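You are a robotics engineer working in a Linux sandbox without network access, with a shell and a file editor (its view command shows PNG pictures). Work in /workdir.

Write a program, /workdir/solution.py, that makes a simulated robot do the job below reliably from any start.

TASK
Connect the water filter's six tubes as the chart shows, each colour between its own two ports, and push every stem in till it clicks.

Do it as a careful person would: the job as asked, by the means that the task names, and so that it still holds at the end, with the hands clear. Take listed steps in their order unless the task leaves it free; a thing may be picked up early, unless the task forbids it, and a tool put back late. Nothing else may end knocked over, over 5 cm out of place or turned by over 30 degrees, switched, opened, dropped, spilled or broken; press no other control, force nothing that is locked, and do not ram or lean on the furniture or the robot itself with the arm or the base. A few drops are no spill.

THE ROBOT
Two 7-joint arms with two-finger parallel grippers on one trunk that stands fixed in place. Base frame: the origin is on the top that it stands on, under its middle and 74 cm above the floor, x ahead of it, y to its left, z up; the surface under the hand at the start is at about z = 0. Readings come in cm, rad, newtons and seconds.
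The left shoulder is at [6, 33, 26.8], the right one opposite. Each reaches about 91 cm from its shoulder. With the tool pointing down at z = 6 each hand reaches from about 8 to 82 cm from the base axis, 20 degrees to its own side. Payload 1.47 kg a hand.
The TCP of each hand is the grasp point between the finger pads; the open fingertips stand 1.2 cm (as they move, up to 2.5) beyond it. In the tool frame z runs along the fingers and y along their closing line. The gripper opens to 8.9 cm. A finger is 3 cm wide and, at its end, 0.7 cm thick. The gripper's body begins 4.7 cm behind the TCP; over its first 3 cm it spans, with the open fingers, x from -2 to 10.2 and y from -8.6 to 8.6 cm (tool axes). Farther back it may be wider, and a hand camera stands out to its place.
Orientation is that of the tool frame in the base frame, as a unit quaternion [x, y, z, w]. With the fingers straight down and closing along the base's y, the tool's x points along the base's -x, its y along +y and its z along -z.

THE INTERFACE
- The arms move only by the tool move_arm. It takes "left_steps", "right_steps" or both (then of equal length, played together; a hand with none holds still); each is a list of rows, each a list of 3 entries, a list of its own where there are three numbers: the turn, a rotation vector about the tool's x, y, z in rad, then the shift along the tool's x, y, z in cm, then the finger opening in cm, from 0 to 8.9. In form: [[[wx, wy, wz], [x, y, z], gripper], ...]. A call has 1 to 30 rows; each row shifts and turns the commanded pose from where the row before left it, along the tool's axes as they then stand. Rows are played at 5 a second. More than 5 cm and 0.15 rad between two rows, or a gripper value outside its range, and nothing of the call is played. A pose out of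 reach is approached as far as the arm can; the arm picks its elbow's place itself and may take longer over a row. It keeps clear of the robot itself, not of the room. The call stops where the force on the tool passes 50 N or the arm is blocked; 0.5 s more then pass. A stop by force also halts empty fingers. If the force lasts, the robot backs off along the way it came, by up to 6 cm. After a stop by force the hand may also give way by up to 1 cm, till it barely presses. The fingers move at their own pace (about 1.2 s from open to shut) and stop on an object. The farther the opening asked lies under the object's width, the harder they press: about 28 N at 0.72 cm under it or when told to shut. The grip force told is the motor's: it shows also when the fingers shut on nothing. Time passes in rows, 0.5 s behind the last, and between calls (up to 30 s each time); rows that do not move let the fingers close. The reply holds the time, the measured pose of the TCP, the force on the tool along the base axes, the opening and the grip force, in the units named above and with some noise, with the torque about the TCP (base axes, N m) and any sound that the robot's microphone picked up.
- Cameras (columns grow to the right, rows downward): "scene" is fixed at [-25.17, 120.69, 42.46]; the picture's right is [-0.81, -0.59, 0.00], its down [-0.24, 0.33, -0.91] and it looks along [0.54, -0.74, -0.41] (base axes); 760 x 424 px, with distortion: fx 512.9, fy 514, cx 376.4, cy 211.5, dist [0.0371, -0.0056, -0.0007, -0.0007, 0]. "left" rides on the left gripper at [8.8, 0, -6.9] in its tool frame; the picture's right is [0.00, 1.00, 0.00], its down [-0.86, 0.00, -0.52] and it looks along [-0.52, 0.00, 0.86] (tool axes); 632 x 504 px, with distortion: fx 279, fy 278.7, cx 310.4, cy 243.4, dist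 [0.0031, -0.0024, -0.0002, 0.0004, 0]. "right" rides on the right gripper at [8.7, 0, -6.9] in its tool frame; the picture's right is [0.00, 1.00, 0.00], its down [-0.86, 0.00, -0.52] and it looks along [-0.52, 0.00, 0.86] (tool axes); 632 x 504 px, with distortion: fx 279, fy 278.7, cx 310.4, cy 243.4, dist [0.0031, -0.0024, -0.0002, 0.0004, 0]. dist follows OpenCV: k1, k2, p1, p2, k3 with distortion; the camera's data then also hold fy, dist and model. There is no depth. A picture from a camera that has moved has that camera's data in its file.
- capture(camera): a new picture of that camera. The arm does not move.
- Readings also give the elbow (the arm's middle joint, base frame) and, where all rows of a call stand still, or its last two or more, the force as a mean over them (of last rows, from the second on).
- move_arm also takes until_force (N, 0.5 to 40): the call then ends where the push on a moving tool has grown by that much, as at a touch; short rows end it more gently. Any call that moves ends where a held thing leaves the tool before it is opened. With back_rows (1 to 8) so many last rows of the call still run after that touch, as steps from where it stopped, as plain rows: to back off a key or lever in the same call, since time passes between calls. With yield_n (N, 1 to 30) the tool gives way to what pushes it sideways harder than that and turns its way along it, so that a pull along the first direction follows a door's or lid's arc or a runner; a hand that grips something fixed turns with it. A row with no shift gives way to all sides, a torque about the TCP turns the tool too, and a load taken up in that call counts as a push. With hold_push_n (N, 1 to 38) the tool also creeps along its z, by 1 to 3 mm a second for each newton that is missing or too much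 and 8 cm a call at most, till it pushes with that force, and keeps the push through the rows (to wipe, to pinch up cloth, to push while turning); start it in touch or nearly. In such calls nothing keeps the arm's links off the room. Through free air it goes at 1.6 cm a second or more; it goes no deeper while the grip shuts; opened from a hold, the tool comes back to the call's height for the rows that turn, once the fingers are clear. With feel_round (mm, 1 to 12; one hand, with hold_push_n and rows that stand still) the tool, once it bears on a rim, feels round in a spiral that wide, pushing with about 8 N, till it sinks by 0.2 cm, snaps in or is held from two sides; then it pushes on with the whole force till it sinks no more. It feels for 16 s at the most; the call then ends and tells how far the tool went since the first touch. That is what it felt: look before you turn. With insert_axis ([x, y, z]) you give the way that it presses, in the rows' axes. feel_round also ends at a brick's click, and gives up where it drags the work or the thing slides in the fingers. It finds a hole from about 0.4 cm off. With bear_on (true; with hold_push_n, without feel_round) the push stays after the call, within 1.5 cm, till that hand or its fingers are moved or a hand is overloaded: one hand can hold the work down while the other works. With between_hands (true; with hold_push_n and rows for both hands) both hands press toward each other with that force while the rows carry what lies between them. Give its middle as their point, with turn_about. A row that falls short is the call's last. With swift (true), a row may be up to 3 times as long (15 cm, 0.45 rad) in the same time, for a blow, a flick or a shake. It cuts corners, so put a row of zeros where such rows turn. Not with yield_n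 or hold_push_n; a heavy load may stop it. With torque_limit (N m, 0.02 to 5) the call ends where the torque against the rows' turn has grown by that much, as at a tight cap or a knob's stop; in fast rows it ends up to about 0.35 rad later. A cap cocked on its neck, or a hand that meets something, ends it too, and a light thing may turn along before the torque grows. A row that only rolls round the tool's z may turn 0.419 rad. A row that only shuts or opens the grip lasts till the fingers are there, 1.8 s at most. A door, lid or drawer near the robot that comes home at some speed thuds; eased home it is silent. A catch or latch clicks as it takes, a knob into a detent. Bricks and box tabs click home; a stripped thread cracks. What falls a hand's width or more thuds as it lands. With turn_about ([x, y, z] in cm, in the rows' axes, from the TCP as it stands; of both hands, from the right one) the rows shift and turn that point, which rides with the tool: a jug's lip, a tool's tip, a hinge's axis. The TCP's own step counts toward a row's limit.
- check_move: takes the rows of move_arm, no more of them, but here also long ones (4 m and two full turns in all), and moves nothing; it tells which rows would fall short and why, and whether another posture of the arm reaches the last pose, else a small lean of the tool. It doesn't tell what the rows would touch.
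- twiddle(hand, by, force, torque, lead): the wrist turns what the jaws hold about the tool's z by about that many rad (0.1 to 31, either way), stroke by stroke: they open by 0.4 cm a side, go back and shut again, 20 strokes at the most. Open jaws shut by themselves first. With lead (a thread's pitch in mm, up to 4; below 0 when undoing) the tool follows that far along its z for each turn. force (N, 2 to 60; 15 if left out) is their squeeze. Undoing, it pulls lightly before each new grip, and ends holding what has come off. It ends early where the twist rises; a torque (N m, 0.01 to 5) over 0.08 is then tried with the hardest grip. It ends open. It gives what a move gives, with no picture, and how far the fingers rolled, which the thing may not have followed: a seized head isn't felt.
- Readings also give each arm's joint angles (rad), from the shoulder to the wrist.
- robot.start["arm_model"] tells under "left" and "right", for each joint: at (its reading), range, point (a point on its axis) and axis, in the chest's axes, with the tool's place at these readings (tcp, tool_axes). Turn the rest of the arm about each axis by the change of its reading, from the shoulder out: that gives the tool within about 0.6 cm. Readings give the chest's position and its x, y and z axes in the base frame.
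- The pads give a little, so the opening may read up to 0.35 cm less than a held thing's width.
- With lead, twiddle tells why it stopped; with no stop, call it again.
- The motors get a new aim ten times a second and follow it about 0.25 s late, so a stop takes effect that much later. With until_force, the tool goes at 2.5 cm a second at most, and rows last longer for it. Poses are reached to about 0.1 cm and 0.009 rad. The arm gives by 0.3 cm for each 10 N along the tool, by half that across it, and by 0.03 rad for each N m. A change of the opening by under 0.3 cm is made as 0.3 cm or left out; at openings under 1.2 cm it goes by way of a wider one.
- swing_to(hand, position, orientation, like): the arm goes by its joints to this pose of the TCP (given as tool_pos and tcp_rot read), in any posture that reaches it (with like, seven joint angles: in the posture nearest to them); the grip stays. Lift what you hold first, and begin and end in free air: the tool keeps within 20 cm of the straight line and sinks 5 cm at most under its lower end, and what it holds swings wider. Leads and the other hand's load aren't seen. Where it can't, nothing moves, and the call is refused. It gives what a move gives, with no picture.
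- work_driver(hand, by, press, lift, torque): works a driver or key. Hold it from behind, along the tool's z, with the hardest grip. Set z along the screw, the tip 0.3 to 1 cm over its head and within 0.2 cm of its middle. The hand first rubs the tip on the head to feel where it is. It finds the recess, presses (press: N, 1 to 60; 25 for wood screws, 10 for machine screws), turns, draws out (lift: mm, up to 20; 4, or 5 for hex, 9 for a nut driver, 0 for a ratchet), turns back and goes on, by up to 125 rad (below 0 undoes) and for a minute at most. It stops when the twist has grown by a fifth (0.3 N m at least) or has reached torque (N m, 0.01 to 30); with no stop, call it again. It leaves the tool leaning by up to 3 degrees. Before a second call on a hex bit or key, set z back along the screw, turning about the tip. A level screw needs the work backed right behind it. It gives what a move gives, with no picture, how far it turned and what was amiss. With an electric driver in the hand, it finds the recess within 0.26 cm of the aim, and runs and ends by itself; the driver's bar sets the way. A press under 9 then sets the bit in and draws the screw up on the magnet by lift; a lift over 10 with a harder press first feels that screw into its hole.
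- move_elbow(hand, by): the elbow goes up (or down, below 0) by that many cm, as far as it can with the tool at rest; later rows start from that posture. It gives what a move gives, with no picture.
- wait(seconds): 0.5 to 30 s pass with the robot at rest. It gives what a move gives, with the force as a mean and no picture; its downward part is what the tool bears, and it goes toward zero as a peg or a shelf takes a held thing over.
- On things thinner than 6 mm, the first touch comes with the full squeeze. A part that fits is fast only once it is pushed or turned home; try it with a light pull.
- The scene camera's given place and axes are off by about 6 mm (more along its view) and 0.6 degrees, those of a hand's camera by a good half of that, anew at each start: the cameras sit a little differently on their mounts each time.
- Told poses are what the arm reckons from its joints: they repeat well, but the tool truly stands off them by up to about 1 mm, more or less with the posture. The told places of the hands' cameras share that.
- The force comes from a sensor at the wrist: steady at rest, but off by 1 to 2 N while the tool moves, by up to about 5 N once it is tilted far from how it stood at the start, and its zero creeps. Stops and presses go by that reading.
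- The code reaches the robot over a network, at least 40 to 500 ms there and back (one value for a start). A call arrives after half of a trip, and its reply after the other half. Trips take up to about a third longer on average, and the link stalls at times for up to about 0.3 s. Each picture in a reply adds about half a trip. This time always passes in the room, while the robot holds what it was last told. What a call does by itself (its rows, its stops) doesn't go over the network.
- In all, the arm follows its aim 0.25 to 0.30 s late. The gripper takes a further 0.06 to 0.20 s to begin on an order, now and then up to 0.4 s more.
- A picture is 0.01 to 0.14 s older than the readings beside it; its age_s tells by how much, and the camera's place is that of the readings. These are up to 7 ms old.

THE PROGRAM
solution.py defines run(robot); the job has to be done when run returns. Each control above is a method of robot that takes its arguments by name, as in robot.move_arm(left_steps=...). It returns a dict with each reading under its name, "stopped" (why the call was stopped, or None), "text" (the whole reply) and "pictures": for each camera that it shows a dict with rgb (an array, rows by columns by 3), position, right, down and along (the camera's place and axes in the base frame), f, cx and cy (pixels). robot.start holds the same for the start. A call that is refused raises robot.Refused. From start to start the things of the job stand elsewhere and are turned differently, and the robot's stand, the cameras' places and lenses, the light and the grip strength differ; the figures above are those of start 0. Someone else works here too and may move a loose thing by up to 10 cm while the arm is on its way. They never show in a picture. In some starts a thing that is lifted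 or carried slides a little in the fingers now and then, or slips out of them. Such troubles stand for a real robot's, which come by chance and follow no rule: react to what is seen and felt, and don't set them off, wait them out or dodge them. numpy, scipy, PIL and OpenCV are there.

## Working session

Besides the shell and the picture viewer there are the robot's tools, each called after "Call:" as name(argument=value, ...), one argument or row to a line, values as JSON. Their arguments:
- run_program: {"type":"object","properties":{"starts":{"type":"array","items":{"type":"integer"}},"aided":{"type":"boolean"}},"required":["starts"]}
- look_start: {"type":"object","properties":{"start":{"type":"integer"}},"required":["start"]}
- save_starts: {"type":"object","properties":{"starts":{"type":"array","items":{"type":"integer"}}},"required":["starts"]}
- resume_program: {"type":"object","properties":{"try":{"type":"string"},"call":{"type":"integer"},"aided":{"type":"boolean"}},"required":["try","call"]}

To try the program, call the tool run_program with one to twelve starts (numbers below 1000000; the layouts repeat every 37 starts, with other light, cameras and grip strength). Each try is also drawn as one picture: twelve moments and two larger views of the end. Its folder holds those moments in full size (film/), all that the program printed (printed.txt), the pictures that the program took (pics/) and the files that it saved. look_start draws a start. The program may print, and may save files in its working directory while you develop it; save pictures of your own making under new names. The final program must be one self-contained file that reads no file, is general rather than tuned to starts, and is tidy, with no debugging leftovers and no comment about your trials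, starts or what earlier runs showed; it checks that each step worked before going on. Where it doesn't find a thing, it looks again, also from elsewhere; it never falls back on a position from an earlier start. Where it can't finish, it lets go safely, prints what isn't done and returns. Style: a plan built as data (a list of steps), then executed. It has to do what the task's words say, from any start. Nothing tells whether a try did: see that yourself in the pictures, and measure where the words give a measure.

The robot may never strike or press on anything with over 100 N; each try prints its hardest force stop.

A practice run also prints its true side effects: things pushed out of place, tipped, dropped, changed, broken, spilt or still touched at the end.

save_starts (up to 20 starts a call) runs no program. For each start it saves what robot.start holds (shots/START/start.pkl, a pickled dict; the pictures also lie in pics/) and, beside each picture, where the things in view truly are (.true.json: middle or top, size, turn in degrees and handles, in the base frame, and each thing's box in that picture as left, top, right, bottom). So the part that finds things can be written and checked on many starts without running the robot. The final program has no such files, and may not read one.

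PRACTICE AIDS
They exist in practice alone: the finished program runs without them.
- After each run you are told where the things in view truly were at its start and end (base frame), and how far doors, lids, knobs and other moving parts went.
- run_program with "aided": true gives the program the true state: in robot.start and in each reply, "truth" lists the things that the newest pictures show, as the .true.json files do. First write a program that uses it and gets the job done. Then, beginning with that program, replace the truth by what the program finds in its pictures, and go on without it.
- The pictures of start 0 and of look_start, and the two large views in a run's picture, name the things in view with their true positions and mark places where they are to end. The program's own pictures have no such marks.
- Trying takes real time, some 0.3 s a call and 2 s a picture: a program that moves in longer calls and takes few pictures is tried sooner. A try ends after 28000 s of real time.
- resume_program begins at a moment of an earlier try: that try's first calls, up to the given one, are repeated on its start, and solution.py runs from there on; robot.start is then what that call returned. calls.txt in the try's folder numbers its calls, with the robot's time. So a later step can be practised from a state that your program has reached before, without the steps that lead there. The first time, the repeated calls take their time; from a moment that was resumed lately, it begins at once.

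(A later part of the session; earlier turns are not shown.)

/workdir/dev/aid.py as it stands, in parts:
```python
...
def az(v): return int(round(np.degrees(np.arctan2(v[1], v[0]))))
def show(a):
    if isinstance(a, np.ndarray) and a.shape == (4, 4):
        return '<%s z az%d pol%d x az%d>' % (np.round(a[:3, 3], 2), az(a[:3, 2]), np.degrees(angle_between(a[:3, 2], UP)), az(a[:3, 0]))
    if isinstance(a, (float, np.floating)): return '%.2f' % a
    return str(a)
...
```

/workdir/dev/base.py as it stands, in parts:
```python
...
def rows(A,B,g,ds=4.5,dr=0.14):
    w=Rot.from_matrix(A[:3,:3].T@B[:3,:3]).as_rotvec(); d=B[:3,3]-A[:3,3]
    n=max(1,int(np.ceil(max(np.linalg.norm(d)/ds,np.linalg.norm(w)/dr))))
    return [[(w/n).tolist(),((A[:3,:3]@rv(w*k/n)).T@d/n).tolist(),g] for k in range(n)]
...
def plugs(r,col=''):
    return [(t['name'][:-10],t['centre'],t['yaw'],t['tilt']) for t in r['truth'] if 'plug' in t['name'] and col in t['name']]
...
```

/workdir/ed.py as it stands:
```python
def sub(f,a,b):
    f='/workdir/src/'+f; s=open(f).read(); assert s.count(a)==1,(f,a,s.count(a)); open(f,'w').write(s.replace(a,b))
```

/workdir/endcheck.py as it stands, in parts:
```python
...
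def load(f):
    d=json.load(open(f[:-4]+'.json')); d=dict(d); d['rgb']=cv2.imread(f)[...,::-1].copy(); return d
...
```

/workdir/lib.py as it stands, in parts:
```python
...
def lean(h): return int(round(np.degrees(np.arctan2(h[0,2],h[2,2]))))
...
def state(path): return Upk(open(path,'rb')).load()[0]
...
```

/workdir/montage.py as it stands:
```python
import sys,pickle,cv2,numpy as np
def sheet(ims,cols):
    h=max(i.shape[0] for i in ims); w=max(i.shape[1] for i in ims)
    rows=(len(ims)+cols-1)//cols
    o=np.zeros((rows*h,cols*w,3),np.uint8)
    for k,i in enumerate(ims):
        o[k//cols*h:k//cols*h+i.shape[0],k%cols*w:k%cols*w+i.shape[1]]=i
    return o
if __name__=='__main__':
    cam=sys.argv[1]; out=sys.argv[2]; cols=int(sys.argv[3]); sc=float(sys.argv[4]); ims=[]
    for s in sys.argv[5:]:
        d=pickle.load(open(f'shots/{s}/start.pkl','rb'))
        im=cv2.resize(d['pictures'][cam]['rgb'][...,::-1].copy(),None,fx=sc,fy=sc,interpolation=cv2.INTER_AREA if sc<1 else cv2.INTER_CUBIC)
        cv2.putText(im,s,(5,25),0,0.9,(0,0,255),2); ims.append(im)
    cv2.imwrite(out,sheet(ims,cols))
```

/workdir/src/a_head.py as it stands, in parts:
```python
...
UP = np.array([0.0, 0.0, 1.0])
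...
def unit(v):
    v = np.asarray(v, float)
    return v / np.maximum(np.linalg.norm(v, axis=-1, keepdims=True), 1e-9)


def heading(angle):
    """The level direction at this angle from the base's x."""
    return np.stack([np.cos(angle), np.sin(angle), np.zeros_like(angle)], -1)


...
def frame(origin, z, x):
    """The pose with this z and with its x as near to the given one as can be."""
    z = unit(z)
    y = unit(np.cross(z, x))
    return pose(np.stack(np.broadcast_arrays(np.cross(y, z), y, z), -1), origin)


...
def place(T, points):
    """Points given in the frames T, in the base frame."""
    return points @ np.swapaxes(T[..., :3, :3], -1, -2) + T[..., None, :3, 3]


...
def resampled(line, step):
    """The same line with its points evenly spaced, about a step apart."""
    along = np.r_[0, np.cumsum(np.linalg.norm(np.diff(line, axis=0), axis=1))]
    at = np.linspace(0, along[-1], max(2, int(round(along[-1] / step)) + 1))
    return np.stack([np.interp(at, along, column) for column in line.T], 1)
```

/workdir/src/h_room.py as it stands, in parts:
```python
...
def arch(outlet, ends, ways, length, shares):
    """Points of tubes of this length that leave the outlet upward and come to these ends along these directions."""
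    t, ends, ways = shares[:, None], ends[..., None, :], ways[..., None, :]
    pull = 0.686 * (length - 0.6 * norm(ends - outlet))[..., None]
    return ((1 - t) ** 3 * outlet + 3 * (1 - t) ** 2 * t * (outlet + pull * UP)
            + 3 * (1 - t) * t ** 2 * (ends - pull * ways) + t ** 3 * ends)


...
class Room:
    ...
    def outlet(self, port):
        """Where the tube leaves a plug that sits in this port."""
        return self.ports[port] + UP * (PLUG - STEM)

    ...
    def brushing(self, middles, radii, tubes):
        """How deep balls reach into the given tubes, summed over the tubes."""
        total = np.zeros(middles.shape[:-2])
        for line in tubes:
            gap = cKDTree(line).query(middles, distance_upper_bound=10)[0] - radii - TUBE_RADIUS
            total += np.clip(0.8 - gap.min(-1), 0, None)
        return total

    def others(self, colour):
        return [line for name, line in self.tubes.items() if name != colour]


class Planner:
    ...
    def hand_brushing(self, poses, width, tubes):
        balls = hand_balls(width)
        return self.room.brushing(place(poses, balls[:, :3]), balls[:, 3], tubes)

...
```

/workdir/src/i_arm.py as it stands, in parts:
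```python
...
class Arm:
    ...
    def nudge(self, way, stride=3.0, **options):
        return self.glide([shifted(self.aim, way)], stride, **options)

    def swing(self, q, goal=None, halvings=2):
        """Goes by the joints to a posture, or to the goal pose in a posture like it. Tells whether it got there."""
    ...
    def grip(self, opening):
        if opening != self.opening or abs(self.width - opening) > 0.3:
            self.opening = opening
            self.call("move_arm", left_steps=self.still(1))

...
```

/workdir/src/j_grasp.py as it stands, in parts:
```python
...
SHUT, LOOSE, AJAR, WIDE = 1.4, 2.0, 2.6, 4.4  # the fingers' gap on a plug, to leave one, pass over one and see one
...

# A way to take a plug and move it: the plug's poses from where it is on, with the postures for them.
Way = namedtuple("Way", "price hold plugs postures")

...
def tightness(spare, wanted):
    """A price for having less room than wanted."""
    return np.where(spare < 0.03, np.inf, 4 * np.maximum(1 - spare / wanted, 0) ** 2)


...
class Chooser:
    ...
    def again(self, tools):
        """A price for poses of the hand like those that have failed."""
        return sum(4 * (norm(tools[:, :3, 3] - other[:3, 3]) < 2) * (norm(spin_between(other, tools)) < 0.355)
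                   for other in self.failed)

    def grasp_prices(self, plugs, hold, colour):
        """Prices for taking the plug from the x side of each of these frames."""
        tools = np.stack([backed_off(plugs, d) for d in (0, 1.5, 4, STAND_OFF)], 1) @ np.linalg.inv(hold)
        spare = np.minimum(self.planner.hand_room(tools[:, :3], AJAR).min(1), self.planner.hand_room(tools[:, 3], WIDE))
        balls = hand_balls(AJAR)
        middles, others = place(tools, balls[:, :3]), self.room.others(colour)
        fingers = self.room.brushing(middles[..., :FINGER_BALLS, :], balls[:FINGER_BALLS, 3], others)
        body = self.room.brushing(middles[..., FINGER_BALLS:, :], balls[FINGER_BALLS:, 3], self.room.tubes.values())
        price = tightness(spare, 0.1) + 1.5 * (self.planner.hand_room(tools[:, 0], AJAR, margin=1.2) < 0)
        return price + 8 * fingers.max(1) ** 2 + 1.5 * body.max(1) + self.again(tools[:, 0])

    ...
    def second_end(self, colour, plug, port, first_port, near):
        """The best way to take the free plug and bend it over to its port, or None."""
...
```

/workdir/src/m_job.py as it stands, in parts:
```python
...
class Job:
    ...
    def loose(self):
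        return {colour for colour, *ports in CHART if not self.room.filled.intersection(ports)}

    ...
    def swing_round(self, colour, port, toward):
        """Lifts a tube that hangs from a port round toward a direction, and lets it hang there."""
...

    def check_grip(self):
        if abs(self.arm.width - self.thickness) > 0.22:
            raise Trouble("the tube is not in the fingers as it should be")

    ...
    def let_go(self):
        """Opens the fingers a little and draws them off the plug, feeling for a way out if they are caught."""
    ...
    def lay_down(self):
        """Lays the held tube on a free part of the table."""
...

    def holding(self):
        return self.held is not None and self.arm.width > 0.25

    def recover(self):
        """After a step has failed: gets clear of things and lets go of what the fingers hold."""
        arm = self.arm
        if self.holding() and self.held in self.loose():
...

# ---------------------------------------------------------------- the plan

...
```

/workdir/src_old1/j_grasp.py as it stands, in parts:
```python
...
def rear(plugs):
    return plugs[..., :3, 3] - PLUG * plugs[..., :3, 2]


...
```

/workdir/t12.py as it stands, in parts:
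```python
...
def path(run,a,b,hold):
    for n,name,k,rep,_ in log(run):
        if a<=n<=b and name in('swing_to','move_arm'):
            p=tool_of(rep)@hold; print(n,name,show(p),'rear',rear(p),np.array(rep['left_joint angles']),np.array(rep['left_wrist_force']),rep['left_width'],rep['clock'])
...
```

```bash
cd /workdir && for r in 431 436 441; do echo "#### $r"; grep -v -E "candidate|^    \[" runs/032_start$r/notes.txt | grep -B9 -A4 -E "TROUBLE.*holds the plug" | cut -c1-250; done; for r in 400 405 410 415; do grep -h "^second black" runs/031_start$r/notes.txt | cut -c1-190; done
```

```text
#### 431
== plug_in black drain membrane waste at call 884 clock 1614.60 real 3729.12
  free black <[26.89 24.41 13.08] z az-119 pol104 x az151> 0.38 [0.55 0.54] 0 56.50
  free black <[26.93 24.42 12.97] z az-118 pol105 x az152> 0.41 [0.54 0.54 0.69] 2 29.28
    twist 0.29 sweep 1.39 lift [7. 0.] tangle [0. 0. 0. 0. 0. 0. 0.]
second black drain 3.23 <[3.06 0.   3.4 ] z az0 pol59 x az0> <[26.93 24.42 12.97] z az-118 pol105 x az-44> <[37.33 27.48  4.65] z az131 pol180 x az-45> [ 0.13  0.    0.02  2.33  0.08  1.57 -1.63] [ 0.3   0.57  0.15  1.87 -0.35  1.74 -0.17]
  across <[27.34 24.74 11.93] z az-116 pol118 x az-52> 0.68 drift 0.01 0.12
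  last look <[27.09 24.44 13.01] z az-117 pol105 x az-42> 0.67 0.64 [0.7  0.53 0.68] moved [-0.03 -0.04 -0.03]
  width 1.41 backed 0.00
  TRUE in hand tip [-0.17 -0.19  0.08] ang [-2.02 -4.51] w 1.41
TROUBLE 908 something holds the plug back
HEARD 909 pop
== plug_in black drain membrane waste at call 911 clock 1663.80 real 3816.36
  free black <[27.26 24.29 16.82] z az-119 pol91 x az151> 0.44 [0.2  0.66] 0 53.16
  free black <[27.31 24.81 17.44] z az-117 pol95 x az153> 0.47 [0.2  0.65 0.56] 1 25.46
#### 436
  free black <[25.81 27.94  8.4 ] z az-129 pol120 x az139> 0.37 [0.44 0.52 0.31] 2 28.25
  free black <[25.73 28.09  8.22] z az-129 pol120 x az140> 0.35 [0.5  0.3  0.68] 1 26.03
    twist 0.90 sweep 1.11 lift [14.  0.] tangle [0. 0. 0. 0. 0. 0. 0.]
second black drain 4.87 <[-3.43  0.    2.27] z az180 pol75 x az-180> <[25.73 28.09  8.22] z az-129 pol120 x az-80> <[37.33 27.47  4.66] z az-1 pol180 x az-90> [ 0.76 -0.31 -0.31  2.71 -0.41  1.24  1.83] [ 1.06  0.54 -0.29  2.19 -0.67  1.54  2.75]
  across <[25.81 28.08  7.97] z az-131 pol120 x az-81> 0.75 drift 0.01 0.14
  last look <[25.64 27.94  8.45] z az-129 pol121 x az-81> 0.61 0.59 [0.76 0.52 0.67] moved [-0.02 -0.05  0.03]
  width 1.35 backed 0.00
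  TRUE in hand tip [-0.18 -0.02 -0.02] ang [-1.41  0.  ] w 1.35
STOPPED 915 swing_to stopped (left hand): the force on the tool passed its limit at 54 N (the readings are from after the stop); the commanded pose is now the measured one
TROUBLE 915 something holds the plug back
STOPPED 916 move_arm stopped in row 5 (left hand): the force on the tool passed its limit at 60 N (the readings are from after the stop); the commanded pose is now the measured one
  CAUGHT [ 1.2 -1.5 -7.8] stopped in row 2 (left hand): the force on the tool changed by as much as was asked; the commanded pose now lies on the row's line, as far along as the tool got
== plug_in black drain membrane waste at call 921 clock 1630.70 real 3723.46
TROUBLE 923 something is caught between the fingers
#### 441
== plug_in black drain membrane waste at call 806 clock 1339.90 real 3193.48
  free black <[26.02 28.16  5.89] z az-128 pol127 x az142> 0.43 [0.5  0.52] 1 56.80
  free black <[26.01 27.87  6.03] z az-125 pol124 x az143> 0.40 [0.48 0.5  0.62] 2 30.91
    twist 0.65 sweep 1.04 lift [14.  1.] tangle [0. 0. 0. 0. 0. 0. 0.]
second black drain 9.79 <[-3.43  0.    2.27] z az180 pol75 x az-180> <[26.01 27.87  6.03] z az-125 pol124 x az-100> <[37.11 27.56  4.65] z az120 pol180 x az-90> [ 0.85 -0.53 -0.41  2.91 -0.64  1.07  2.  ] [ 1.07  0.54 -0.29  2.2  -0.67  1.54  2.75]
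  across <[25.66 28.39  5.72] z az-130 pol129 x az-103> 0.57 drift 0.01 0.04
  last look <[25.91 28.13  5.86] z az-130 pol127 x az-102> 0.57 0.58 [0.59 0.51 0.59] moved [-0.05  0.09  0.02]
  width 1.35 backed 0.00
  TRUE in hand tip [ 0.09  0.13 -0.  ] ang [0.7  2.66] w 1.35
TROUBLE 830 something holds the plug back
STOPPED 831 move_arm stopped in row 3 (left hand): the force on the tool passed its limit at 55 N (the readings are from after the stop); the commanded pose is now the measured one
  CAUGHT [ 1.5 -1.7 -6.8] stopped in row 2 (left hand): the force on the tool changed by as much as was asked; the commanded pose now lies on the row's line, as far along as the tool got
== plug_in black drain membrane waste at call 836 clock 1386.80 real 3302.59
TROUBLE 838 something is caught between the fingers
second black drain 3.18 <[2.4  0.   4.14] z az0 pol45 x az0> <[29.2  25.25 13.46] z az-116 pol107 x az-36> <[37.29 27.53  4.7 ] z az128 pol180 x az-45> [-0.07  0.24  0.04  2.12  0.21  1.75 -
second black drain 2.65 <[2.4  0.   4.14] z az0 pol45 x az0> <[28.56 24.6  13.83] z az-118 pol103 x az-41> <[37.24 27.5   4.65] z az180 pol180 x az-60> [ 0.01  0.09 -0.05  2.25  0.25  1.64 -
second black drain 0.97 <[1.74 0.   4.47] z az0 pol32 x az0> <[35.23 24.14  8.49] z az-103 pol133 x az-62> <[37.13 27.44  4.59] z az-170 pol180 x az-75> [ 0.45 -0.13 -0.42  2.48  0.23  1.12 
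second black drain 1.08 <[1.74 0.   4.47] z az0 pol32 x az0> <[32.33 24.06 11.69] z az-109 pol115 x az-43> <[37.13 27.43  4.66] z az40 pol180 x az-60> [ 0.24  0.06 -0.37  2.31  0.39  1.5  -1
```

```bash
cd /workdir && ls runs/032_start441/pics | grep png | awk -F_ '$1>805 && $1<842' | tr '\n' ' '; ls runs/032_start436/pics | grep png | awk -F_ '$1>885 && $1<925' | tr '\n' ' ';  ls runs/032_start431/pics | grep png | awk -F_ '$1>884 && $1<925' | tr '\n' ' '; cat sheetof.py
```

```text
808_left.png 821_left.png 824_left.png 828_left.png 832_left.png 840_left.png 886_left.png 889_left.png 892_left.png 895_left.png 898_left.png 901_left.png 904_left.png 908_left.png 911_left.png 914_left.png 918_left.png 922_left.png 905_left.png 908_left.png 912_left.png 916_left.png 924_left.png import sys,cv2,numpy as np
from montage import sheet
out,cols,sc=sys.argv[1],int(sys.argv[2]),float(sys.argv[3]); ims=[]
for a in sys.argv[4:]:
    run,n=a.split(':')[:2]; im=cv2.imread(f'runs/{run}/pics/{int(n):03d}_left.png'); s=sc
    if a.count(':')>1:
        x,y,w,h=map(int,a.split(':')[2].split(',')); im=im[y:y+h,x:x+w]; s=sc*632/w
    im=cv2.resize(im,None,fx=s,fy=s,interpolation=cv2.INTER_CUBIC if s>1 else cv2.INTER_AREA); cv2.putText(im,run[-3:]+':'+n,(3,18),0,0.6,(0,0,255),2); ims.append(im)
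cv2.imwrite(out,sheet(ims,cols))
```

```bash
cd /workdir && python3 sheetof.py v/a.png 3 0.7 032_start441:{821,824,828,832,840} 032_start436:{908,911,914} 032_start431:{905,908,912,916}; grep -n -E "^(82[0-9]|83[0-9]|84[01]) " runs/032_start441/calls.txt | tr '\n' ';' | cut -c1-600
```

```text
820:820 1366.4 s wait;821:821 1366.5 s capture;822:822 1369.9 s swing_to;823:823 1371.6 s move_arm;824:824 1372.7 s wait;825:825 1372.8 s capture;826:826 1374.6 s move_arm;827:827 1376.2 s move_arm;828:828 1377.6 s move_arm;829:829 1377.7 s capture;830:830 1378.7 s swing_to;831:831 1379.9 s move_arm;832:832 1382.4 s move_arm;833:833 1383.4 s move_arm;834:834 1384.6 s move_arm;835:835 1385.7 s move_arm;836:836 1386.8 s move_arm;837:837 1388.0 s move_arm;838:838 1390.3 s move_arm;839:839 1391.7 s move_arm;840:840 1393.3 s move_arm;841:841 1396.2 s move_arm;
```

View /workdir/v/a.png

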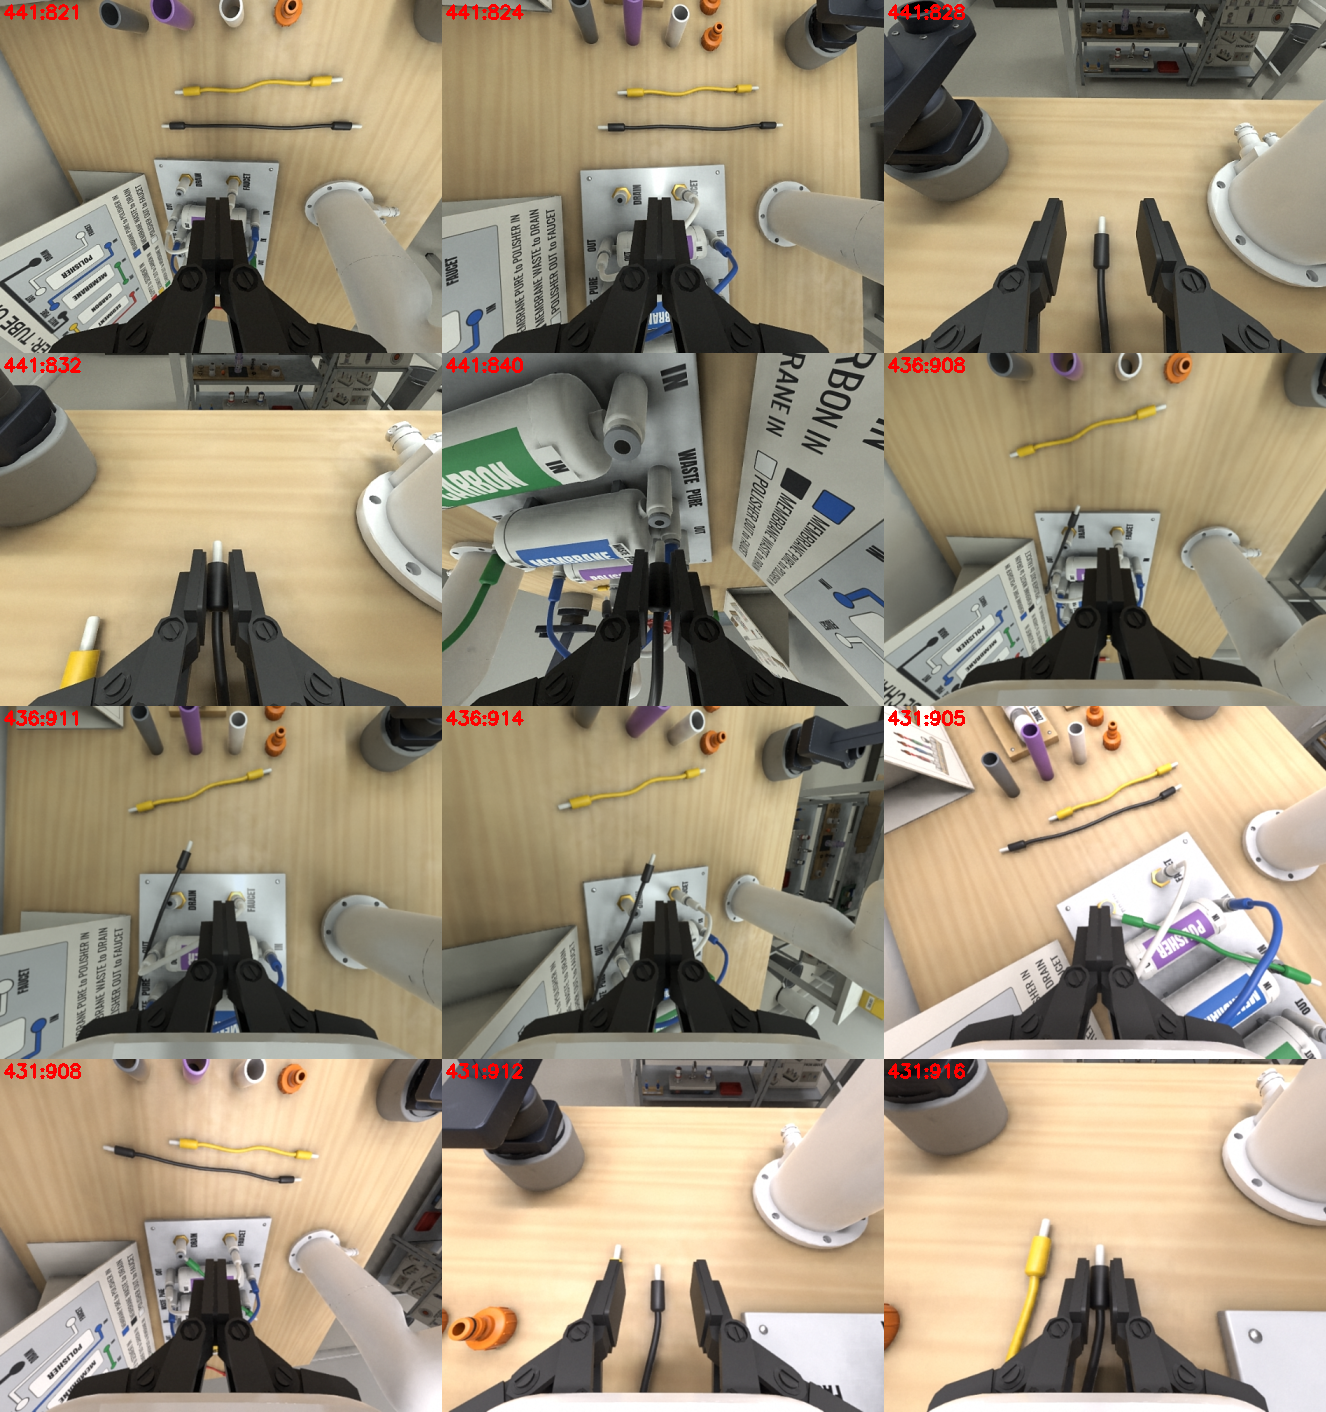

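```bash
cd /workdir && cat > bycall.py <<'E'
import sys,cv2,glob,os,numpy as np
from montage import sheet
out,cols,sc=sys.argv[1],int(sys.argv[2]),float(sys.argv[3]); ims=[]
for a in sys.argv[4:]:
    run,n,k=a.split(':'); n,k=int(n),int(k)
    calls=[int(l.split()[0]) for l in open(f'runs/{run}/calls.txt') if l.strip().endswith('capture')]
    fs=sorted([f for f in glob.glob(f'runs/{run}/pics/*_left.png') if not os.path.basename(f).startswith('000')],key=lambda f:int(os.path.basename(f).split('_')[0]))
    calls=calls[-len(fs):]
    for c,f in [(c,f) for c,f in zip(calls,fs) if c<=n][-k:]:
        im=cv2.resize(cv2.imread(f),None,fx=sc,fy=sc,interpolation=cv2.INTER_AREA); cv2.putText(im,'%s:c%d'%(run[-3:],c),(3,18),0,0.6,(0,0,255),2); ims.append(im)
cv2.imwrite(out,sheet(ims,cols))
E
python3 bycall.py v/a.png 3 0.7 032_start441:830:3 032_start436:915:3 032_start431:908:3
```

```text
(no output)
```

View /workdir/v/a.png

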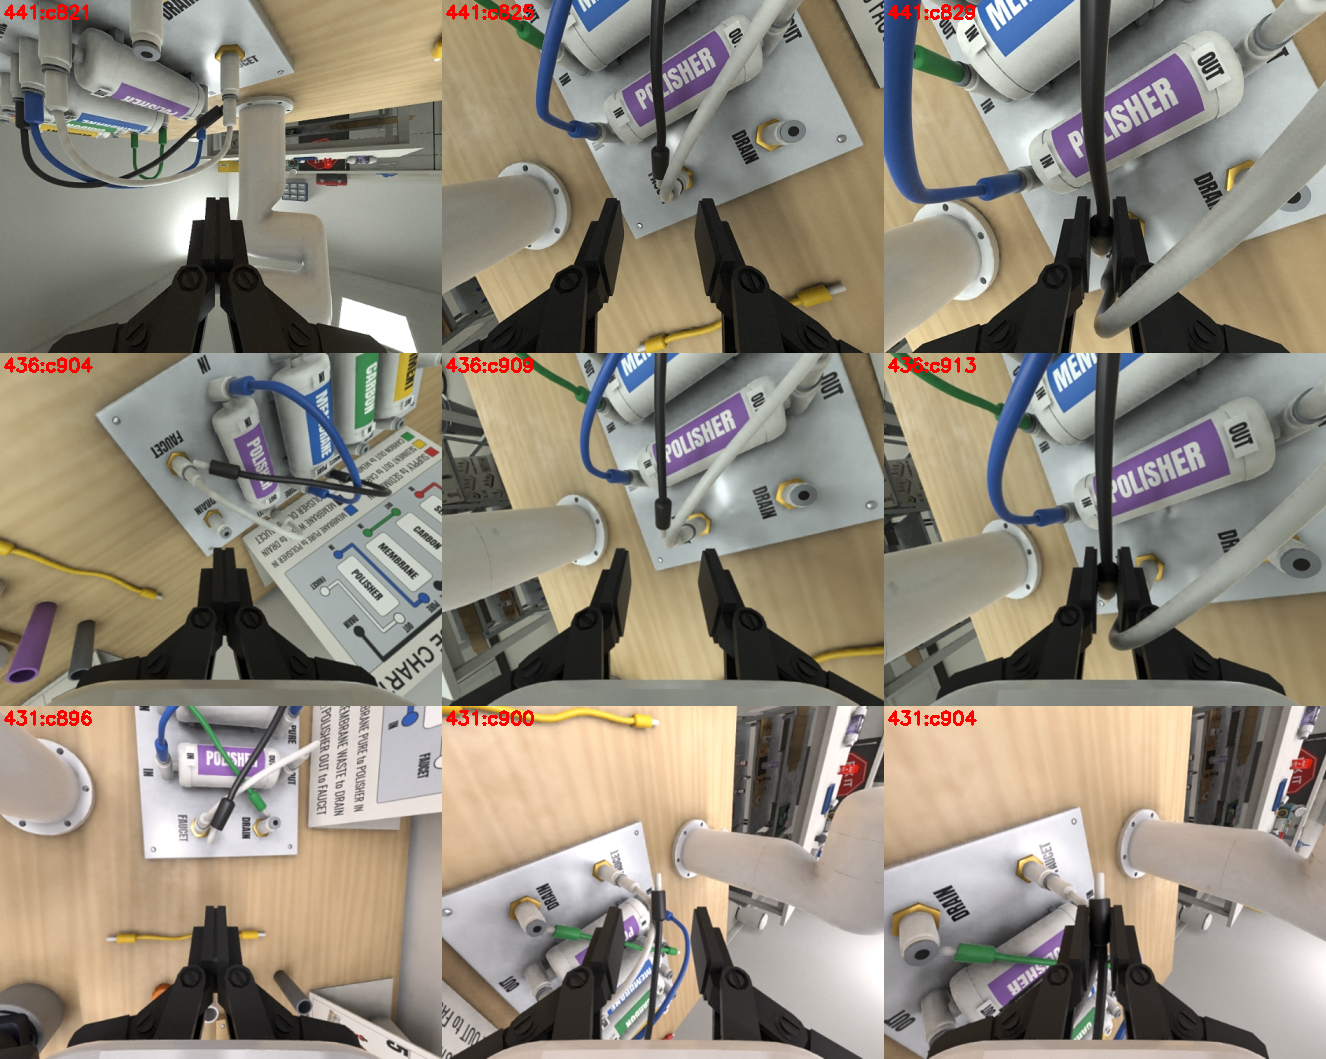

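```bash
cd /workdir && cat > t60.py <<'E'
import glob,re,sys,numpy as np
col=sys.argv[1]; rows=[]
for f in sorted(glob.glob('runs/01[78]_*/notes.txt')+glob.glob('runs/02[025]_*/notes.txt')+glob.glob('runs/03[1-9]_*/notes.txt')+glob.glob('runs/04*/notes.txt')):
    first=None
    for l in open(f):
        P=re.findall(r'<\[([^\]]*)\] z az(-?\d+) pol(\d+) x az(-?\d+)>',l)
        if l.startswith('first '+col): first=(np.array(P[2][0].split(),float),int(P[2][3]),int(P[0][2]))
        if l.startswith('second '+col) and first is not None:
            p=np.array(P[1][0].split(),float); d=p-first[0]
            rows.append((first[1],int(first[0][0]>42 or (26<first[0][0]<29)),f[5:8],round(np.degrees(np.arctan2(d[1],d[0]))),round(p[2]),round(float(re.search(r' (\d+\.\d+) <',l).group(1)),1))); first=None
from itertools import groupby
for k,g in groupby(sorted(rows),key=lambda r:r[:2]): print('side',k[0],'far' if k[1] else 'near',' '.join('%s%d/%d/%.0f'%('*' if r[2]>'030' else '',r[3],r[4],r[5]) for r in sorted(g,key=lambda r:r[3])))
E
for c in black blue white red; do echo $c; python3 t60.py $c; done
```

```text
black
side 60 near -119/13/2 -110/9/13 -102/7/1
side 75 near -161/8/3 -153/5/21 -153/7/6 -151/7/12 -151/7/9 -151/7/10 -151/7/10 -151/7/11 *-132/8/7 *-128/8/5 *-126/6/10 *-117/13/3 *-117/14/3 *-108/12/1 -107/9/1 -103/7/1 -103/8/1 -102/8/1 -102/7/1 -102/8/1 -102/8/1 -102/8/1 -102/8/1 *-102/8/1 -101/7/1 -101/7/1 -101/7/1 -101/7/1 -101/7/1 -101/7/1 -101/8/1 -101/8/1 *-101/8/1 -100/6/1 -98/7/1 -96/6/1 -96/7/1 -96/7/1 -94/7/1 -93/7/1 -89/6/1 -89/7/1 -86/-1/4 -80/6/1 -76/7/1
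side 75 far -151/7/8 -101/7/1 -87/7/1
side 90 near -128/6/16 *-121/13/3 -102/1/2
blue
side 45 near *-157/7/5
side 45 far -146/7/4
side 60 near -157/9/4 -156/4/11 -152/6/6 *-150/6/6 -149/7/5 -149/7/6 -148/4/7 -144/5/5 *-144/7/4 -143/7/6 *-141/7/7 -137/6/7 -136/6/9 *-136/7/25 -134/7/10 -134/7/11 -133/6/8 -133/7/9 -133/7/11 -132/7/10 -132/7/9 -132/8/9 -132/7/9 -131/9/5 -129/10/5 -128/11/5 -128/11/4 -128/11/5 -128/11/4 -127/11/5 -127/11/4 *-126/10/5 -124/13/5 -121/14/5 *-121/9/5 -117/9/5 -117/9/4 *-116/9/4 -115/8/5 -115/8/5 -114/8/5 -113/8/5 -112/7/5 -109/6/5 -105/8/14 -101/2/5 *-97/7/5 132/5/4
side 60 far -133/7/9 -117/10/4
white
side -60 near *122/22/19
side 60 near -180/24/2 *-173/23/2 -171/23/2 -170/23/2 -165/23/2 -154/23/2 -154/29/2 -152/23/2 -150/23/2 -149/23/2 -149/23/2 -149/24/2 *-149/23/2 -147/23/2 -146/23/2 -141/23/2 *-137/21/2 -134/23/2 -132/24/2 -131/21/2 -131/22/2 -130/19/2 -129/23/2 -126/22/2 -126/23/2 *-126/21/2 -125/30/3 -124/22/2 -124/24/2 -124/23/2 -123/22/2 -122/21/2 *-121/26/2 -118/21/2 *-116/22/2 -114/23/2 -112/21/2 -112/24/2 -106/23/2 -105/23/2 -95/24/2 -85/23/2 -76/23/2 -52/23/3 *-34/23/4 29/22/4 *110/22/2 161/24/2 171/24/2
side 60 far -139/23/2 -119/21/2 77/8/3
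red
side 135 near -23/25/2
side 150 near -135/22/3 -75/22/19 -48/18/2 *-47/23/2 -46/23/2 -46/23/2 -45/23/2 -45/23/26 -40/23/2 -35/23/2 -32/22/2 -32/24/2 -30/23/2 -30/22/2 -29/24/2 -28/22/2 -25/27/2 *-24/23/30 *-22/22/32 -21/23/2 -17/23/2 -15/24/2 -13/23/2 *-12/21/2 -11/23/2 -8/24/2 -7/23/2 -7/23/2 -6/23/2 -4/24/1 -1/23/2 11/23/1 27/23/1 *52/23/1 *63/22/2 90/24/2 178/23/3
side 150 far -37/24/2 177/23/3
```

```bash
cd /workdir && cat > calls.py <<'E'
import pickle,sys,numpy as np
L=pickle.load(open(f'runs/{sys.argv[1]}/log.pkl','rb'))
for n,name,k,r,p in L:
    if int(sys.argv[2])<=n<=int(sys.argv[3]) and 'left_width' in r: print(n,name[:5],k.get('until_force',''),np.round(r['left_tool_pos'],1),np.round(r['left_wrist_force']),r['left_width'],r.get('heard') or '',(r['stopped'] or '')[11:17])
E
python3 calls.py 032_start441 826 848; echo; python3 calls.py 032_start436 912 930; python3 - <<'E'
import cv2,glob
f=sorted(glob.glob('/workdir/runs/032_start441/film/*')); print(f[-4:])
E
grep -n "def hand_balls" -A22 src/b_kin.py
```

```text
826 move_  [27.6 28.5 10.7] [ 3. -1.  1.] 2.65  
827 move_ 8 [27.6 29.7  9.2] [ 0. -0. -0.] 2.57  
828 move_  [27.7 29.7  9.3] [2. 0. 0.] 1.35  
830 swing  [27.9 30.4 13.5] [  0. -13. -36.] 1.35  
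831 move_  [27.6 30.4 13.3] [  4.  -8. -18.] 1.35  row 3 
832 move_  [27.6 30.3 12.9] [ 2. -0. -2.] 2.05  
833 move_ 8 [27.5 30.4 13. ] [ 2. -2. -7.] 2.08  row 2 
834 move_ 6 [27.5 30.3 13.2] [ 2. -2. -7.] 2.08  row 3 
835 move_ 6 [27.5 30.2 13.2] [ 2. -2. -8.] 2.08  row 3 
836 move_ 6 [27.5 30.2 13.2] [ 2. -2. -8.] 2.08  row 2 
837 move_  [27.6 30.2 13. ] [ 6. -4. -7.] 0.49  
838 move_  [27.8 30.1 12.9] [-0. -0. -1.] 4.35  
839 move_ 15 [27.  30.2 13.6] [-0. -2. -8.] 4.4  row 2 
840 move_  [27.4 30.1 13.4] [ 13.  -4. -14.] 0.51  
841 move_  [27.8 29.9 13.1] [-1. -0. -1.] 4.4  
842 move_ 15 [27.  30.1 13.9] [  0.  -1. -10.] 4.4  row 3 
843 move_  [27.5 30.1 13.6] [ 16.  -2. -15.] 0.51  
844 move_  [28.  30.  13.3] [-1. -0. -1.] 4.4  
845 move_ 15 [27.1 30.1 14.1] [ 2.  1. -8.] 4.43  row 2 
846 move_  [27.6 30.1 13.8] [ 21.   1. -17.] 0.51  
847 move_  [28.  30.1 13.5] [-2. -1. -2.] 4.4  
848 move_ 15 [27.1 30.1 14.2] [ 2.  1. -9.] 4.43  row 2 

912 move_ 8 [27.8 29.7 11.4] [ 1.  0. -1.] 2.64  
913 move_  [27.8 29.6 11.4] [ 1.  0. -1.] 1.35  
915 swing  [28.1 30.7 14.2] [  3.  -7. -22.] 1.35  ft han
916 move_  [27.7 30.8 14.2] [  6.  -5. -22.] 1.35  row 5 
917 move_  [28.  30.7 14. ] [ 0. -1. -4.] 2.04  
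918 move_ 8 [27.8 30.7 14.1] [ 1. -2. -8.] 2.13  row 2 
919 move_ 6 [27.8 30.6 14.2] [ 2. -1. -8.] 2.13  row 3 
920 move_ 6 [27.8 30.5 14.3] [ 2. -1. -9.] 2.13  row 3 
921 move_ 6 [27.7 30.6 14.2] [ 2. -1. -8.] 2.13  row 3 
922 move_  [28.  30.6 14. ] [  8.  -1. -11.] 0.51  
923 move_  [28.2 30.6 13.8] [ 0.  0. -1.] 4.41  
924 move_ 15 [27.9 30.3 15.2] [ 3.  2. -9.] 4.47  row 3 
925 move_  [28.4 30.5 14.8] [ 22.   5. -21.] 0.51  
926 move_  [28.8 30.6 14.4] [ 1. -0. -1.] 4.41  
927 move_ 15 [28.4 30.5 15.2] [ 5.  2. -7.] 4.47  row 2 
928 move_  [28.8 30.7 14.8] [ 23.   7. -18.] 0.6  
929 move_  [29.2 30.9 14.4] [ 1.  0. -1.] 4.35  
930 move_ 15 [28.5 30.5 15.5] [ 4.  2. -8.] 4.44  row 2 
['/workdir/runs/032_start441/film/08_954s.png', '/workdir/runs/032_start441/film/09_1114s.png', '/workdir/runs/032_start441/film/10_1316s.png', '/workdir/runs/032_start441/film/11_1527s.png']
71:def hand_balls(width):
72-    """Balls (x, y, z, radius) that fill the hand, in the tool frame, those of the fingers first."""
73-    w = width / 2
74-    tip = FINGERTIP - 1.3 * (width / 8.9) ** 3
75-    balls = []
76-    for side in (-1, 1):
77-        balls += [(x, side * (w + 0.35), tip - 0.3, 0.36) for x in (-1.2, -0.4, 0.4, 1.2)]
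78-        balls += [(x, side * (w + 0.35), tip - 0.85, 0.36) for x in (-1.15, 1.15)]
79-        balls += [(x, side * (w + 0.65), tip - z, 0.68) for x in (-0.85, 0.85) for z in (1.6, 2.6, 3.8, 5.2)]
80-    for side in (-1, 1):
81-        balls += [(0, side * (w + 2.4), tip - 5.9, 1.0), (0, side * (0.75 * w + 4.7), tip - 7.4, 1.1)]
82-        balls += [(x, side * y, -5.8, 1.2) for x in (-1.5, 1.5) for y in (1.4, 4.1)]
83-        balls += [(0, side * 2.6, -7.8, 3.0), (0, side * 1.9, -10.5, 3.5), (0, side * 1.2, -13.2, 4.0)]
84-        balls += [(-4.7, side * 0.8, z, 1.4) for z in (-9.4, -11.3)]
85-    balls += [(9.4, 0, -8.5, 2.2), (7, 0, -10.4, 0.9), (5, 0, -11.8, 0.9)]
86-    balls += [(0, 0, -17.3, 4.4), (0, 0, -21, 4.7), (0, 0, -25, 5.2), (0, 0, -29.5, 5.6)]
87-    return np.array(balls)
88-
89-
90-def arm_balls(points, axes):
91-    """Middles and radii of balls along the wrist and the forearm of each posture."""
92-    elbow, wrist, pivot = points[:, 3], points[:, 5], axes[:, 5]
93-    middles = [wrist - 4 * pivot, wrist + 4 * pivot] + [wrist + t * (elbow - wrist) for t in (0.25, 0.5, 0.75, 1)]
```

```bash
cd /workdir && grep -c CAUGHT runs/0{17,18,20,22,25,31}_*/notes.txt | grep -v ":0"; grep -h -B3 CAUGHT runs/0{20,22,25,31}_*/notes.txt | cut -c1-140 | head -20; ls runs/032_start441/*.pkl runs/032_start436/*.pkl runs/032_start431/*.pkl | xargs -n1 basename | tr '\n' ' '; ls dev; cat lib.py | head -30
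```

```text
runs/017_start0/notes.txt:1
runs/017_start16/notes.txt:1
runs/017_start21/notes.txt:1
runs/018_start12/notes.txt:1
runs/018_start14/notes.txt:1
runs/018_start15/notes.txt:1
runs/018_start17/notes.txt:1
runs/018_start18/notes.txt:2
runs/018_start2/notes.txt:1
runs/018_start31/notes.txt:1
runs/018_start4/notes.txt:1
runs/018_start6/notes.txt:1
runs/020_start19/notes.txt:1
runs/020_start20/notes.txt:1
runs/020_start22/notes.txt:1
runs/020_start26/notes.txt:1
runs/020_start29/notes.txt:2
runs/020_start30/notes.txt:1
runs/020_start32/notes.txt:1
runs/020_start33/notes.txt:1
runs/020_start34/notes.txt:1
runs/022_start85/notes.txt:2
runs/025_start30/notes.txt:1
runs/025_start36/notes.txt:1
runs/031_start405/notes.txt:1
  push 1.68 [-0.15  0.51 13.29] snap 1.34
  more 1.68 [-1.63 -0.08 18.37]
  more 1.68 [-2.45 -0.59 20.91]
  CAUGHT [-1.  -3.1  2.6] stopped in row 18 (left hand): the force on the tool changed by as much as was asked; the commanded pose now lies 
--
  more 1.74 [-1.23  0.53 10.36]
  more 1.73 [-2.3  -0.11 14.96]
  more 1.73 [-2.17 -0.32 19.49]
  CAUGHT [-1.2 -3.   3.1] stopped in row 18 (left hand): the force on the tool changed by as much as was asked; the commanded pose now lies 
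--
  more 1.55 [-0.01  0.53 12.09]
  more 1.55 [-0.95  0.15 15.64]
  more 1.56 [-1.19  0.24 19.84]
  CAUGHT [-0.2 -3.6  3.4] stopped in row 18 (left hand): the force on the tool changed by as much as was asked; the commanded pose now lies 
--
  more 1.74 [ 0.24  1.78 11.19]
  more 1.73 [-0.85  1.23 14.46]
  more 1.74 [-2.65  0.53 19.28]
  CAUGHT [-1.3 -1.7  4.1] stopped in row 18 (left hand): the force on the tool changed by as much as was asked; the commanded pose now lies 
--
log.pkl state1005.pkl state1078.pkl state1105.pkl state1141.pkl state1165.pkl state1189.pkl state1213.pkl state1227.pkl state1241.pkl state1256.pkl state1272.pkl state1288.pkl state1336.pkl state1411.pkl state157.pkl state196.pkl state220.pkl state244.pkl state26.pkl state268.pkl state292.pkl state3.pkl state317.pkl state369.pkl state425.pkl state49.pkl state510.pkl state566.pkl state592.pkl state700.pkl state779.pkl state844.pkl state884.pkl state911.pkl state978.pkl log.pkl state106.pkl state1071.pkl state1074.pkl state1104.pkl state1219.pkl state1285.pkl state1307.pkl state1374.pkl state200.pkl state255.pkl state26.pkl state280.pkl state3.pkl state323.pkl state406.pkl state468.pkl state517.pkl state55.pkl state636.pkl state715.pkl state779.pkl state810.pkl state887.pkl state921.pkl state924.pkl state927.pkl state930.pkl state933.pkl state936.pkl state939.pkl state942.pkl state945.pkl state948.pkl state951.pkl state954.pkl state981.pkl log.pkl state142.pkl state182.pkl state245.pkl state26.pkl state271.pkl state3.pkl state321.pkl state399.pkl state461.pkl state486.pkl state51.pkl state559.pkl state623.pkl state685.pkl state711.pkl state806.pkl state836.pkl state839.pkl state842.pkl state845.pkl state848.pkl state851.pkl state854.pkl state857.pkl state860.pkl state863.pkl state866.pkl state869.pkl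 state872.pkl state875.pkl state878.pkl state881.pkl state884.pkl state887.pkl state890.pkl state893.pkl state896.pkl state899.pkl state902.pkl state905.pkl state908.pkl 027_start313.pkl
aid.py
base.py
body.py
e1.py
e2.py
e3.py
e4.py
e5.py
e6.py
e7.py
e8.py
fs.pkl
h.py
kin.py
r1.py
r2.py
r3.py
r4.py
r5.py
r6.py
r7.py
r8.py
r9.py
resume.py
swings.pkl
import glob,pickle,sys,time,os
for _f in sorted(glob.glob('/workdir/src/[a-y]_*.py')): exec(compile(open(_f).read(),_f,'exec'))
np.set_printoptions(precision=2,suppress=True,linewidth=200)
from montage import sheet
def tool_of(r): return pose(Rot.from_quat(r['left_tcp_rot']).as_matrix(), r['left_tool_pos'])
def survey(run):
    s=int(run.split('start')[1]); st=pickle.load(open(f'/workdir/shots/{s}/start.pkl','rb'))
    mount=np.linalg.inv(tool_of(st))@camera_pose(st['pictures']['left'])
    V=[];truth=[]
    for name,k,r in pickle.load(open(f'/workdir/runs/{run}/log.pkl','rb')):
        if name!='capture': last=r
        else: V.append(View(r['pictures']['left'],last['left_width'],mount,np.eye(4))); truth.append(r['truth']); V[-1].pic=r['pictures']['left']
    return V,mount,truth
exec(open('/workdir/dev/aid.py').read().split('class Spy')[0])
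def az(v): return int(round(np.degrees(np.arctan2(v[1],v[0]))))
def lean(h): return int(round(np.degrees(np.arctan2(h[0,2],h[2,2]))))
_src=open('/workdir/dev/aid.py').read(); exec(_src[_src.index('class Spy'):])
def state(path): return Upk(open(path,'rb')).load()[0]
def log(run): return pickle.load(open(f'/workdir/runs/{run}/log.pkl','rb'))
def pictures_of(run):
    L=log(run); fs=sorted(glob.glob(f'/workdir/runs/{run}/pics/*_left.png'),key=lambda f:int(os.path.basename(f).split('_')[0]))
    caps=[e for e in L if e[1]=='capture']; fs=fs[-len(caps):]; out={}
    for e,f in zip(caps,fs): out[e[0]]=dict(e[4]['left'],rgb=cv2.imread(f)[...,::-1].copy(),file=f)
    return L,out
def views_of(run):
    L,P=pictures_of(run); S=sorted(glob.glob(f'/workdir/runs/{run}/state*.pkl'),key=lambda f:int(f.split('state')[-1][:-4])); job=state(S[-1]); V=[]
    for n,name,k,rep,_ in L:
        if name!='capture': last=rep; continue
        v=View(P[n],last['left_width'],job.arm.mount,job.arm.correction,getattr(job.arm,'white',None) if hasattr(job.arm,'white') else white_of(View(P[min(P)],0,job.arm.mount,job.arm.correction,1),job.room.board)); v.tag=k['tag']; v.n=n; v.file=P[n]['file']; v.truth={}; v.reply=last
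        for t in rep.get('truth') or []: v.truth.setdefault(t['name'],[]).append(t)
```

```bash
cd /workdir && export OMP_NUM_THREADS=1 OPENBLAS_NUM_THREADS=1 && for f in runs/0{18,20,22,25,31}_*/notes.txt; do awk '/^==/{s=$3" "$4" "$5} /CAUGHT/{print s}' $f; done | sort | uniq -c; python3 - <<'E'
from ed import sub
s=open('/workdir/src/m_job.py').read()
i=s.index('    def holding(self):'); j=s.index('# ---------------------------------------------------------------- the plan')
s=s[:i]+'''    def put_back(self):
        """Takes the held plug back the way it came, but not so far that its tube is drawn straight."""
        arm = self.arm
        for q, tool in reversed(self.trail):
            if (tool @ self.hold)[2, 2] > 0.85 or not self.holding() or not arm.swing(q, tool):
                break

    def back_out(self):
        """Draws the open fingers back; where they are caught, they open wider and try again."""
        arm = self.arm
        for opening in (LOOSE, WIDE, 6.6, 8.9):
            arm.grip(max(arm.opening, opening))
            way = unit(UP - arm.aim[:3, 2])
            if arm.nudge(5 * way, 1.0, until_force=8):
                return
            arm.nudge(-way, 0.5, until_force=8)

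    def recover(self):
        """After a step has failed: gets clear of things and lets go of what the fingers hold."""
        arm = self.arm
        if self.holding():
            if (arm.aim @ self.hold)[2, 2] < -0.97:
                arm.nudge(UP * 2.5, 0.5, until_force=25)
            if self.held not in self.loose():
                self.put_back()
            else:
                with suppress(Trouble):
                    return self.lay_down()
        if self.held in self.loose() and arm.width > 0.25:
            arm.nudge(UP * min(0, 10 - arm.aim[2, 3]), 1.0, until_force=6)
        if self.holding():
            self.let_go()
        self.held = self.hold = None
        self.back_out()


'''+s[j:]
open('/workdir/src/m_job.py','w').write(s)
sub('m_job.py','''    def check_grip(self):
        if abs(self.arm.width - self.thickness) > 0.22:
''','''    def holding(self):
        return self.held is not None and abs(self.arm.width - self.thickness) < 0.22

    def check_grip(self):
        if not self.holding():
''')
sub('j_grasp.py','''        price = tightness(spare, 0.1) + 1.5 *''','''        caught = self.room.brushing(place(tools[:, 0], JAWS), 1.0, others)
        price = tightness(spare, 0.1) + 8 * caught + 1.5 *''')
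sub('j_grasp.py','''
# A way to take a plug''','''JAWS = np.array([(x, 0, z) for x in (-0.8, 0.8) for z in (0.8, -1.2, -3.2)])  # points between the fingers

# A way to take a plug''')
E
python3 final.py; cat > t61.py <<'E'
from lib import *
import re
for run,st in (('032_start441',806),('032_start436',887),('032_start431',884)):
    job=state(f'runs/{run}/state{st}.pkl')
    ls=open(f'runs/{run}/notes.txt').read().split(f'at call {st} ')[1].split('\n'); l=[x for x in ls if x.startswith('second')][0]
    P=re.findall(r'<\[([^\]]*)\] z az(-?\d+) pol(\d+) x az(-?\d+)>',l)[1]; a,p=np.radians([int(P[1]),int(P[2])])
    plug=frame(np.array(P[0].split(),float),np.sin(p)*heading(a)+np.cos(p)*UP,UP)
    job.room.tubes['black']=resampled(np.r_[arch(job.room.outlet('membrane waste'),rear(plug),plug[:3,2],26,np.linspace(0,1,50)),[plug[:3,3]]],0.5)
    w=job.chooser.second_end('black',plug,'drain','membrane waste',job.arm.joints)
    print(run,l[:140]); print('   now',w and (w.price,lean(w.hold),show(w.plugs[1]),job.planner.hand_brushing(w.plugs@np.linalg.inv(w.hold),SHUT,job.room.others('black'))))
    w=job.chooser.swing_round('black','membrane waste',job.room.board[:3,1]*-1,job.arm.joints); print('   swing',w and (w.price,show(w.plugs[1]),show(w.plugs[-1])))
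E
python3 t61.py
```

```text
      4 black drain membrane
     18 black membrane waste
      1 blue membrane pure
      1 red supply sediment
      1 yellow sediment out
unused top set()
undefined set()
lines 1862 long []
    twist 0.39 sweep 1.15 lift [14.  1.] tangle [0. 0. 0. 0. 0. 0. 0.]
032_start441 second black drain 9.79 <[-3.43  0.    2.27] z az180 pol75 x az-180> <[26.01 27.87  6.03] z az-125 pol124 x az-100> <[37.11 27.56  4.65] z a
   now (np.float64(15.027462941208384), 32, '<[26.01 27.87  6.03] z az-125 pol124 x az-79>', array([0.92, 3.36, 1.33, 0.77, 0.  , 0.  , 0.  , 0.  , 0.  , 0.  , 0.  , 0.  , 0.  , 0.  , 0.  , 0.  , 0.  ]))
   swing (np.float64(5.146456978367396), '<[38.22 44.49 14.2 ] z az-128 pol62 x az95>', '<[39.62 44.   14.2 ] z az-91 pol62 x az61>')
    twist 0.12 sweep 1.40 lift [14.  0.] tangle [0. 0. 0. 0. 0. 0. 0.]
032_start436 second black drain 4.87 <[-3.43  0.    2.27] z az180 pol75 x az-180> <[25.73 28.09  8.22] z az-129 pol120 x az-80> <[37.33 27.47  4.66] z az
   now (np.float64(11.683037337635888), 32, '<[25.73 28.09  8.22] z az-129 pol119 x az-178>', array([0.  , 3.55, 0.23, 0.  , 0.  , 0.  , 0.  , 0.  , 0.  , 0.  , 0.  , 0.  , 0.  , 0.  , 0.  , 0.  , 0.  ]))
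   swing (np.float64(4.578766520322736), '<[38.59 44.53 14.43] z az-127 pol55 x az90>', '<[39.94 44.09 14.43] z az-89 pol55 x az66>')
    twist 0.81 sweep 1.36 lift [7. 0.] tangle [0. 0. 0. 0. 0. 0. 0.]
032_start431 second black drain 3.23 <[3.06 0.   3.4 ] z az0 pol59 x az0> <[26.93 24.42 12.97] z az-118 pol105 x az-44> <[37.33 27.48  4.65] z az131 pol1
   now (np.float64(15.120089563664353), -75, '<[26.93 24.42 12.97] z az-118 pol105 x az-52>', array([0.  , 1.05, 1.23, 1.26, 0.37, 0.68, 0.52, 0.11, 0.  , 0.  , 0.  , 0.  , 0.  , 0.  , 0.  , 0.  , 0.  ]))
   swing None
```

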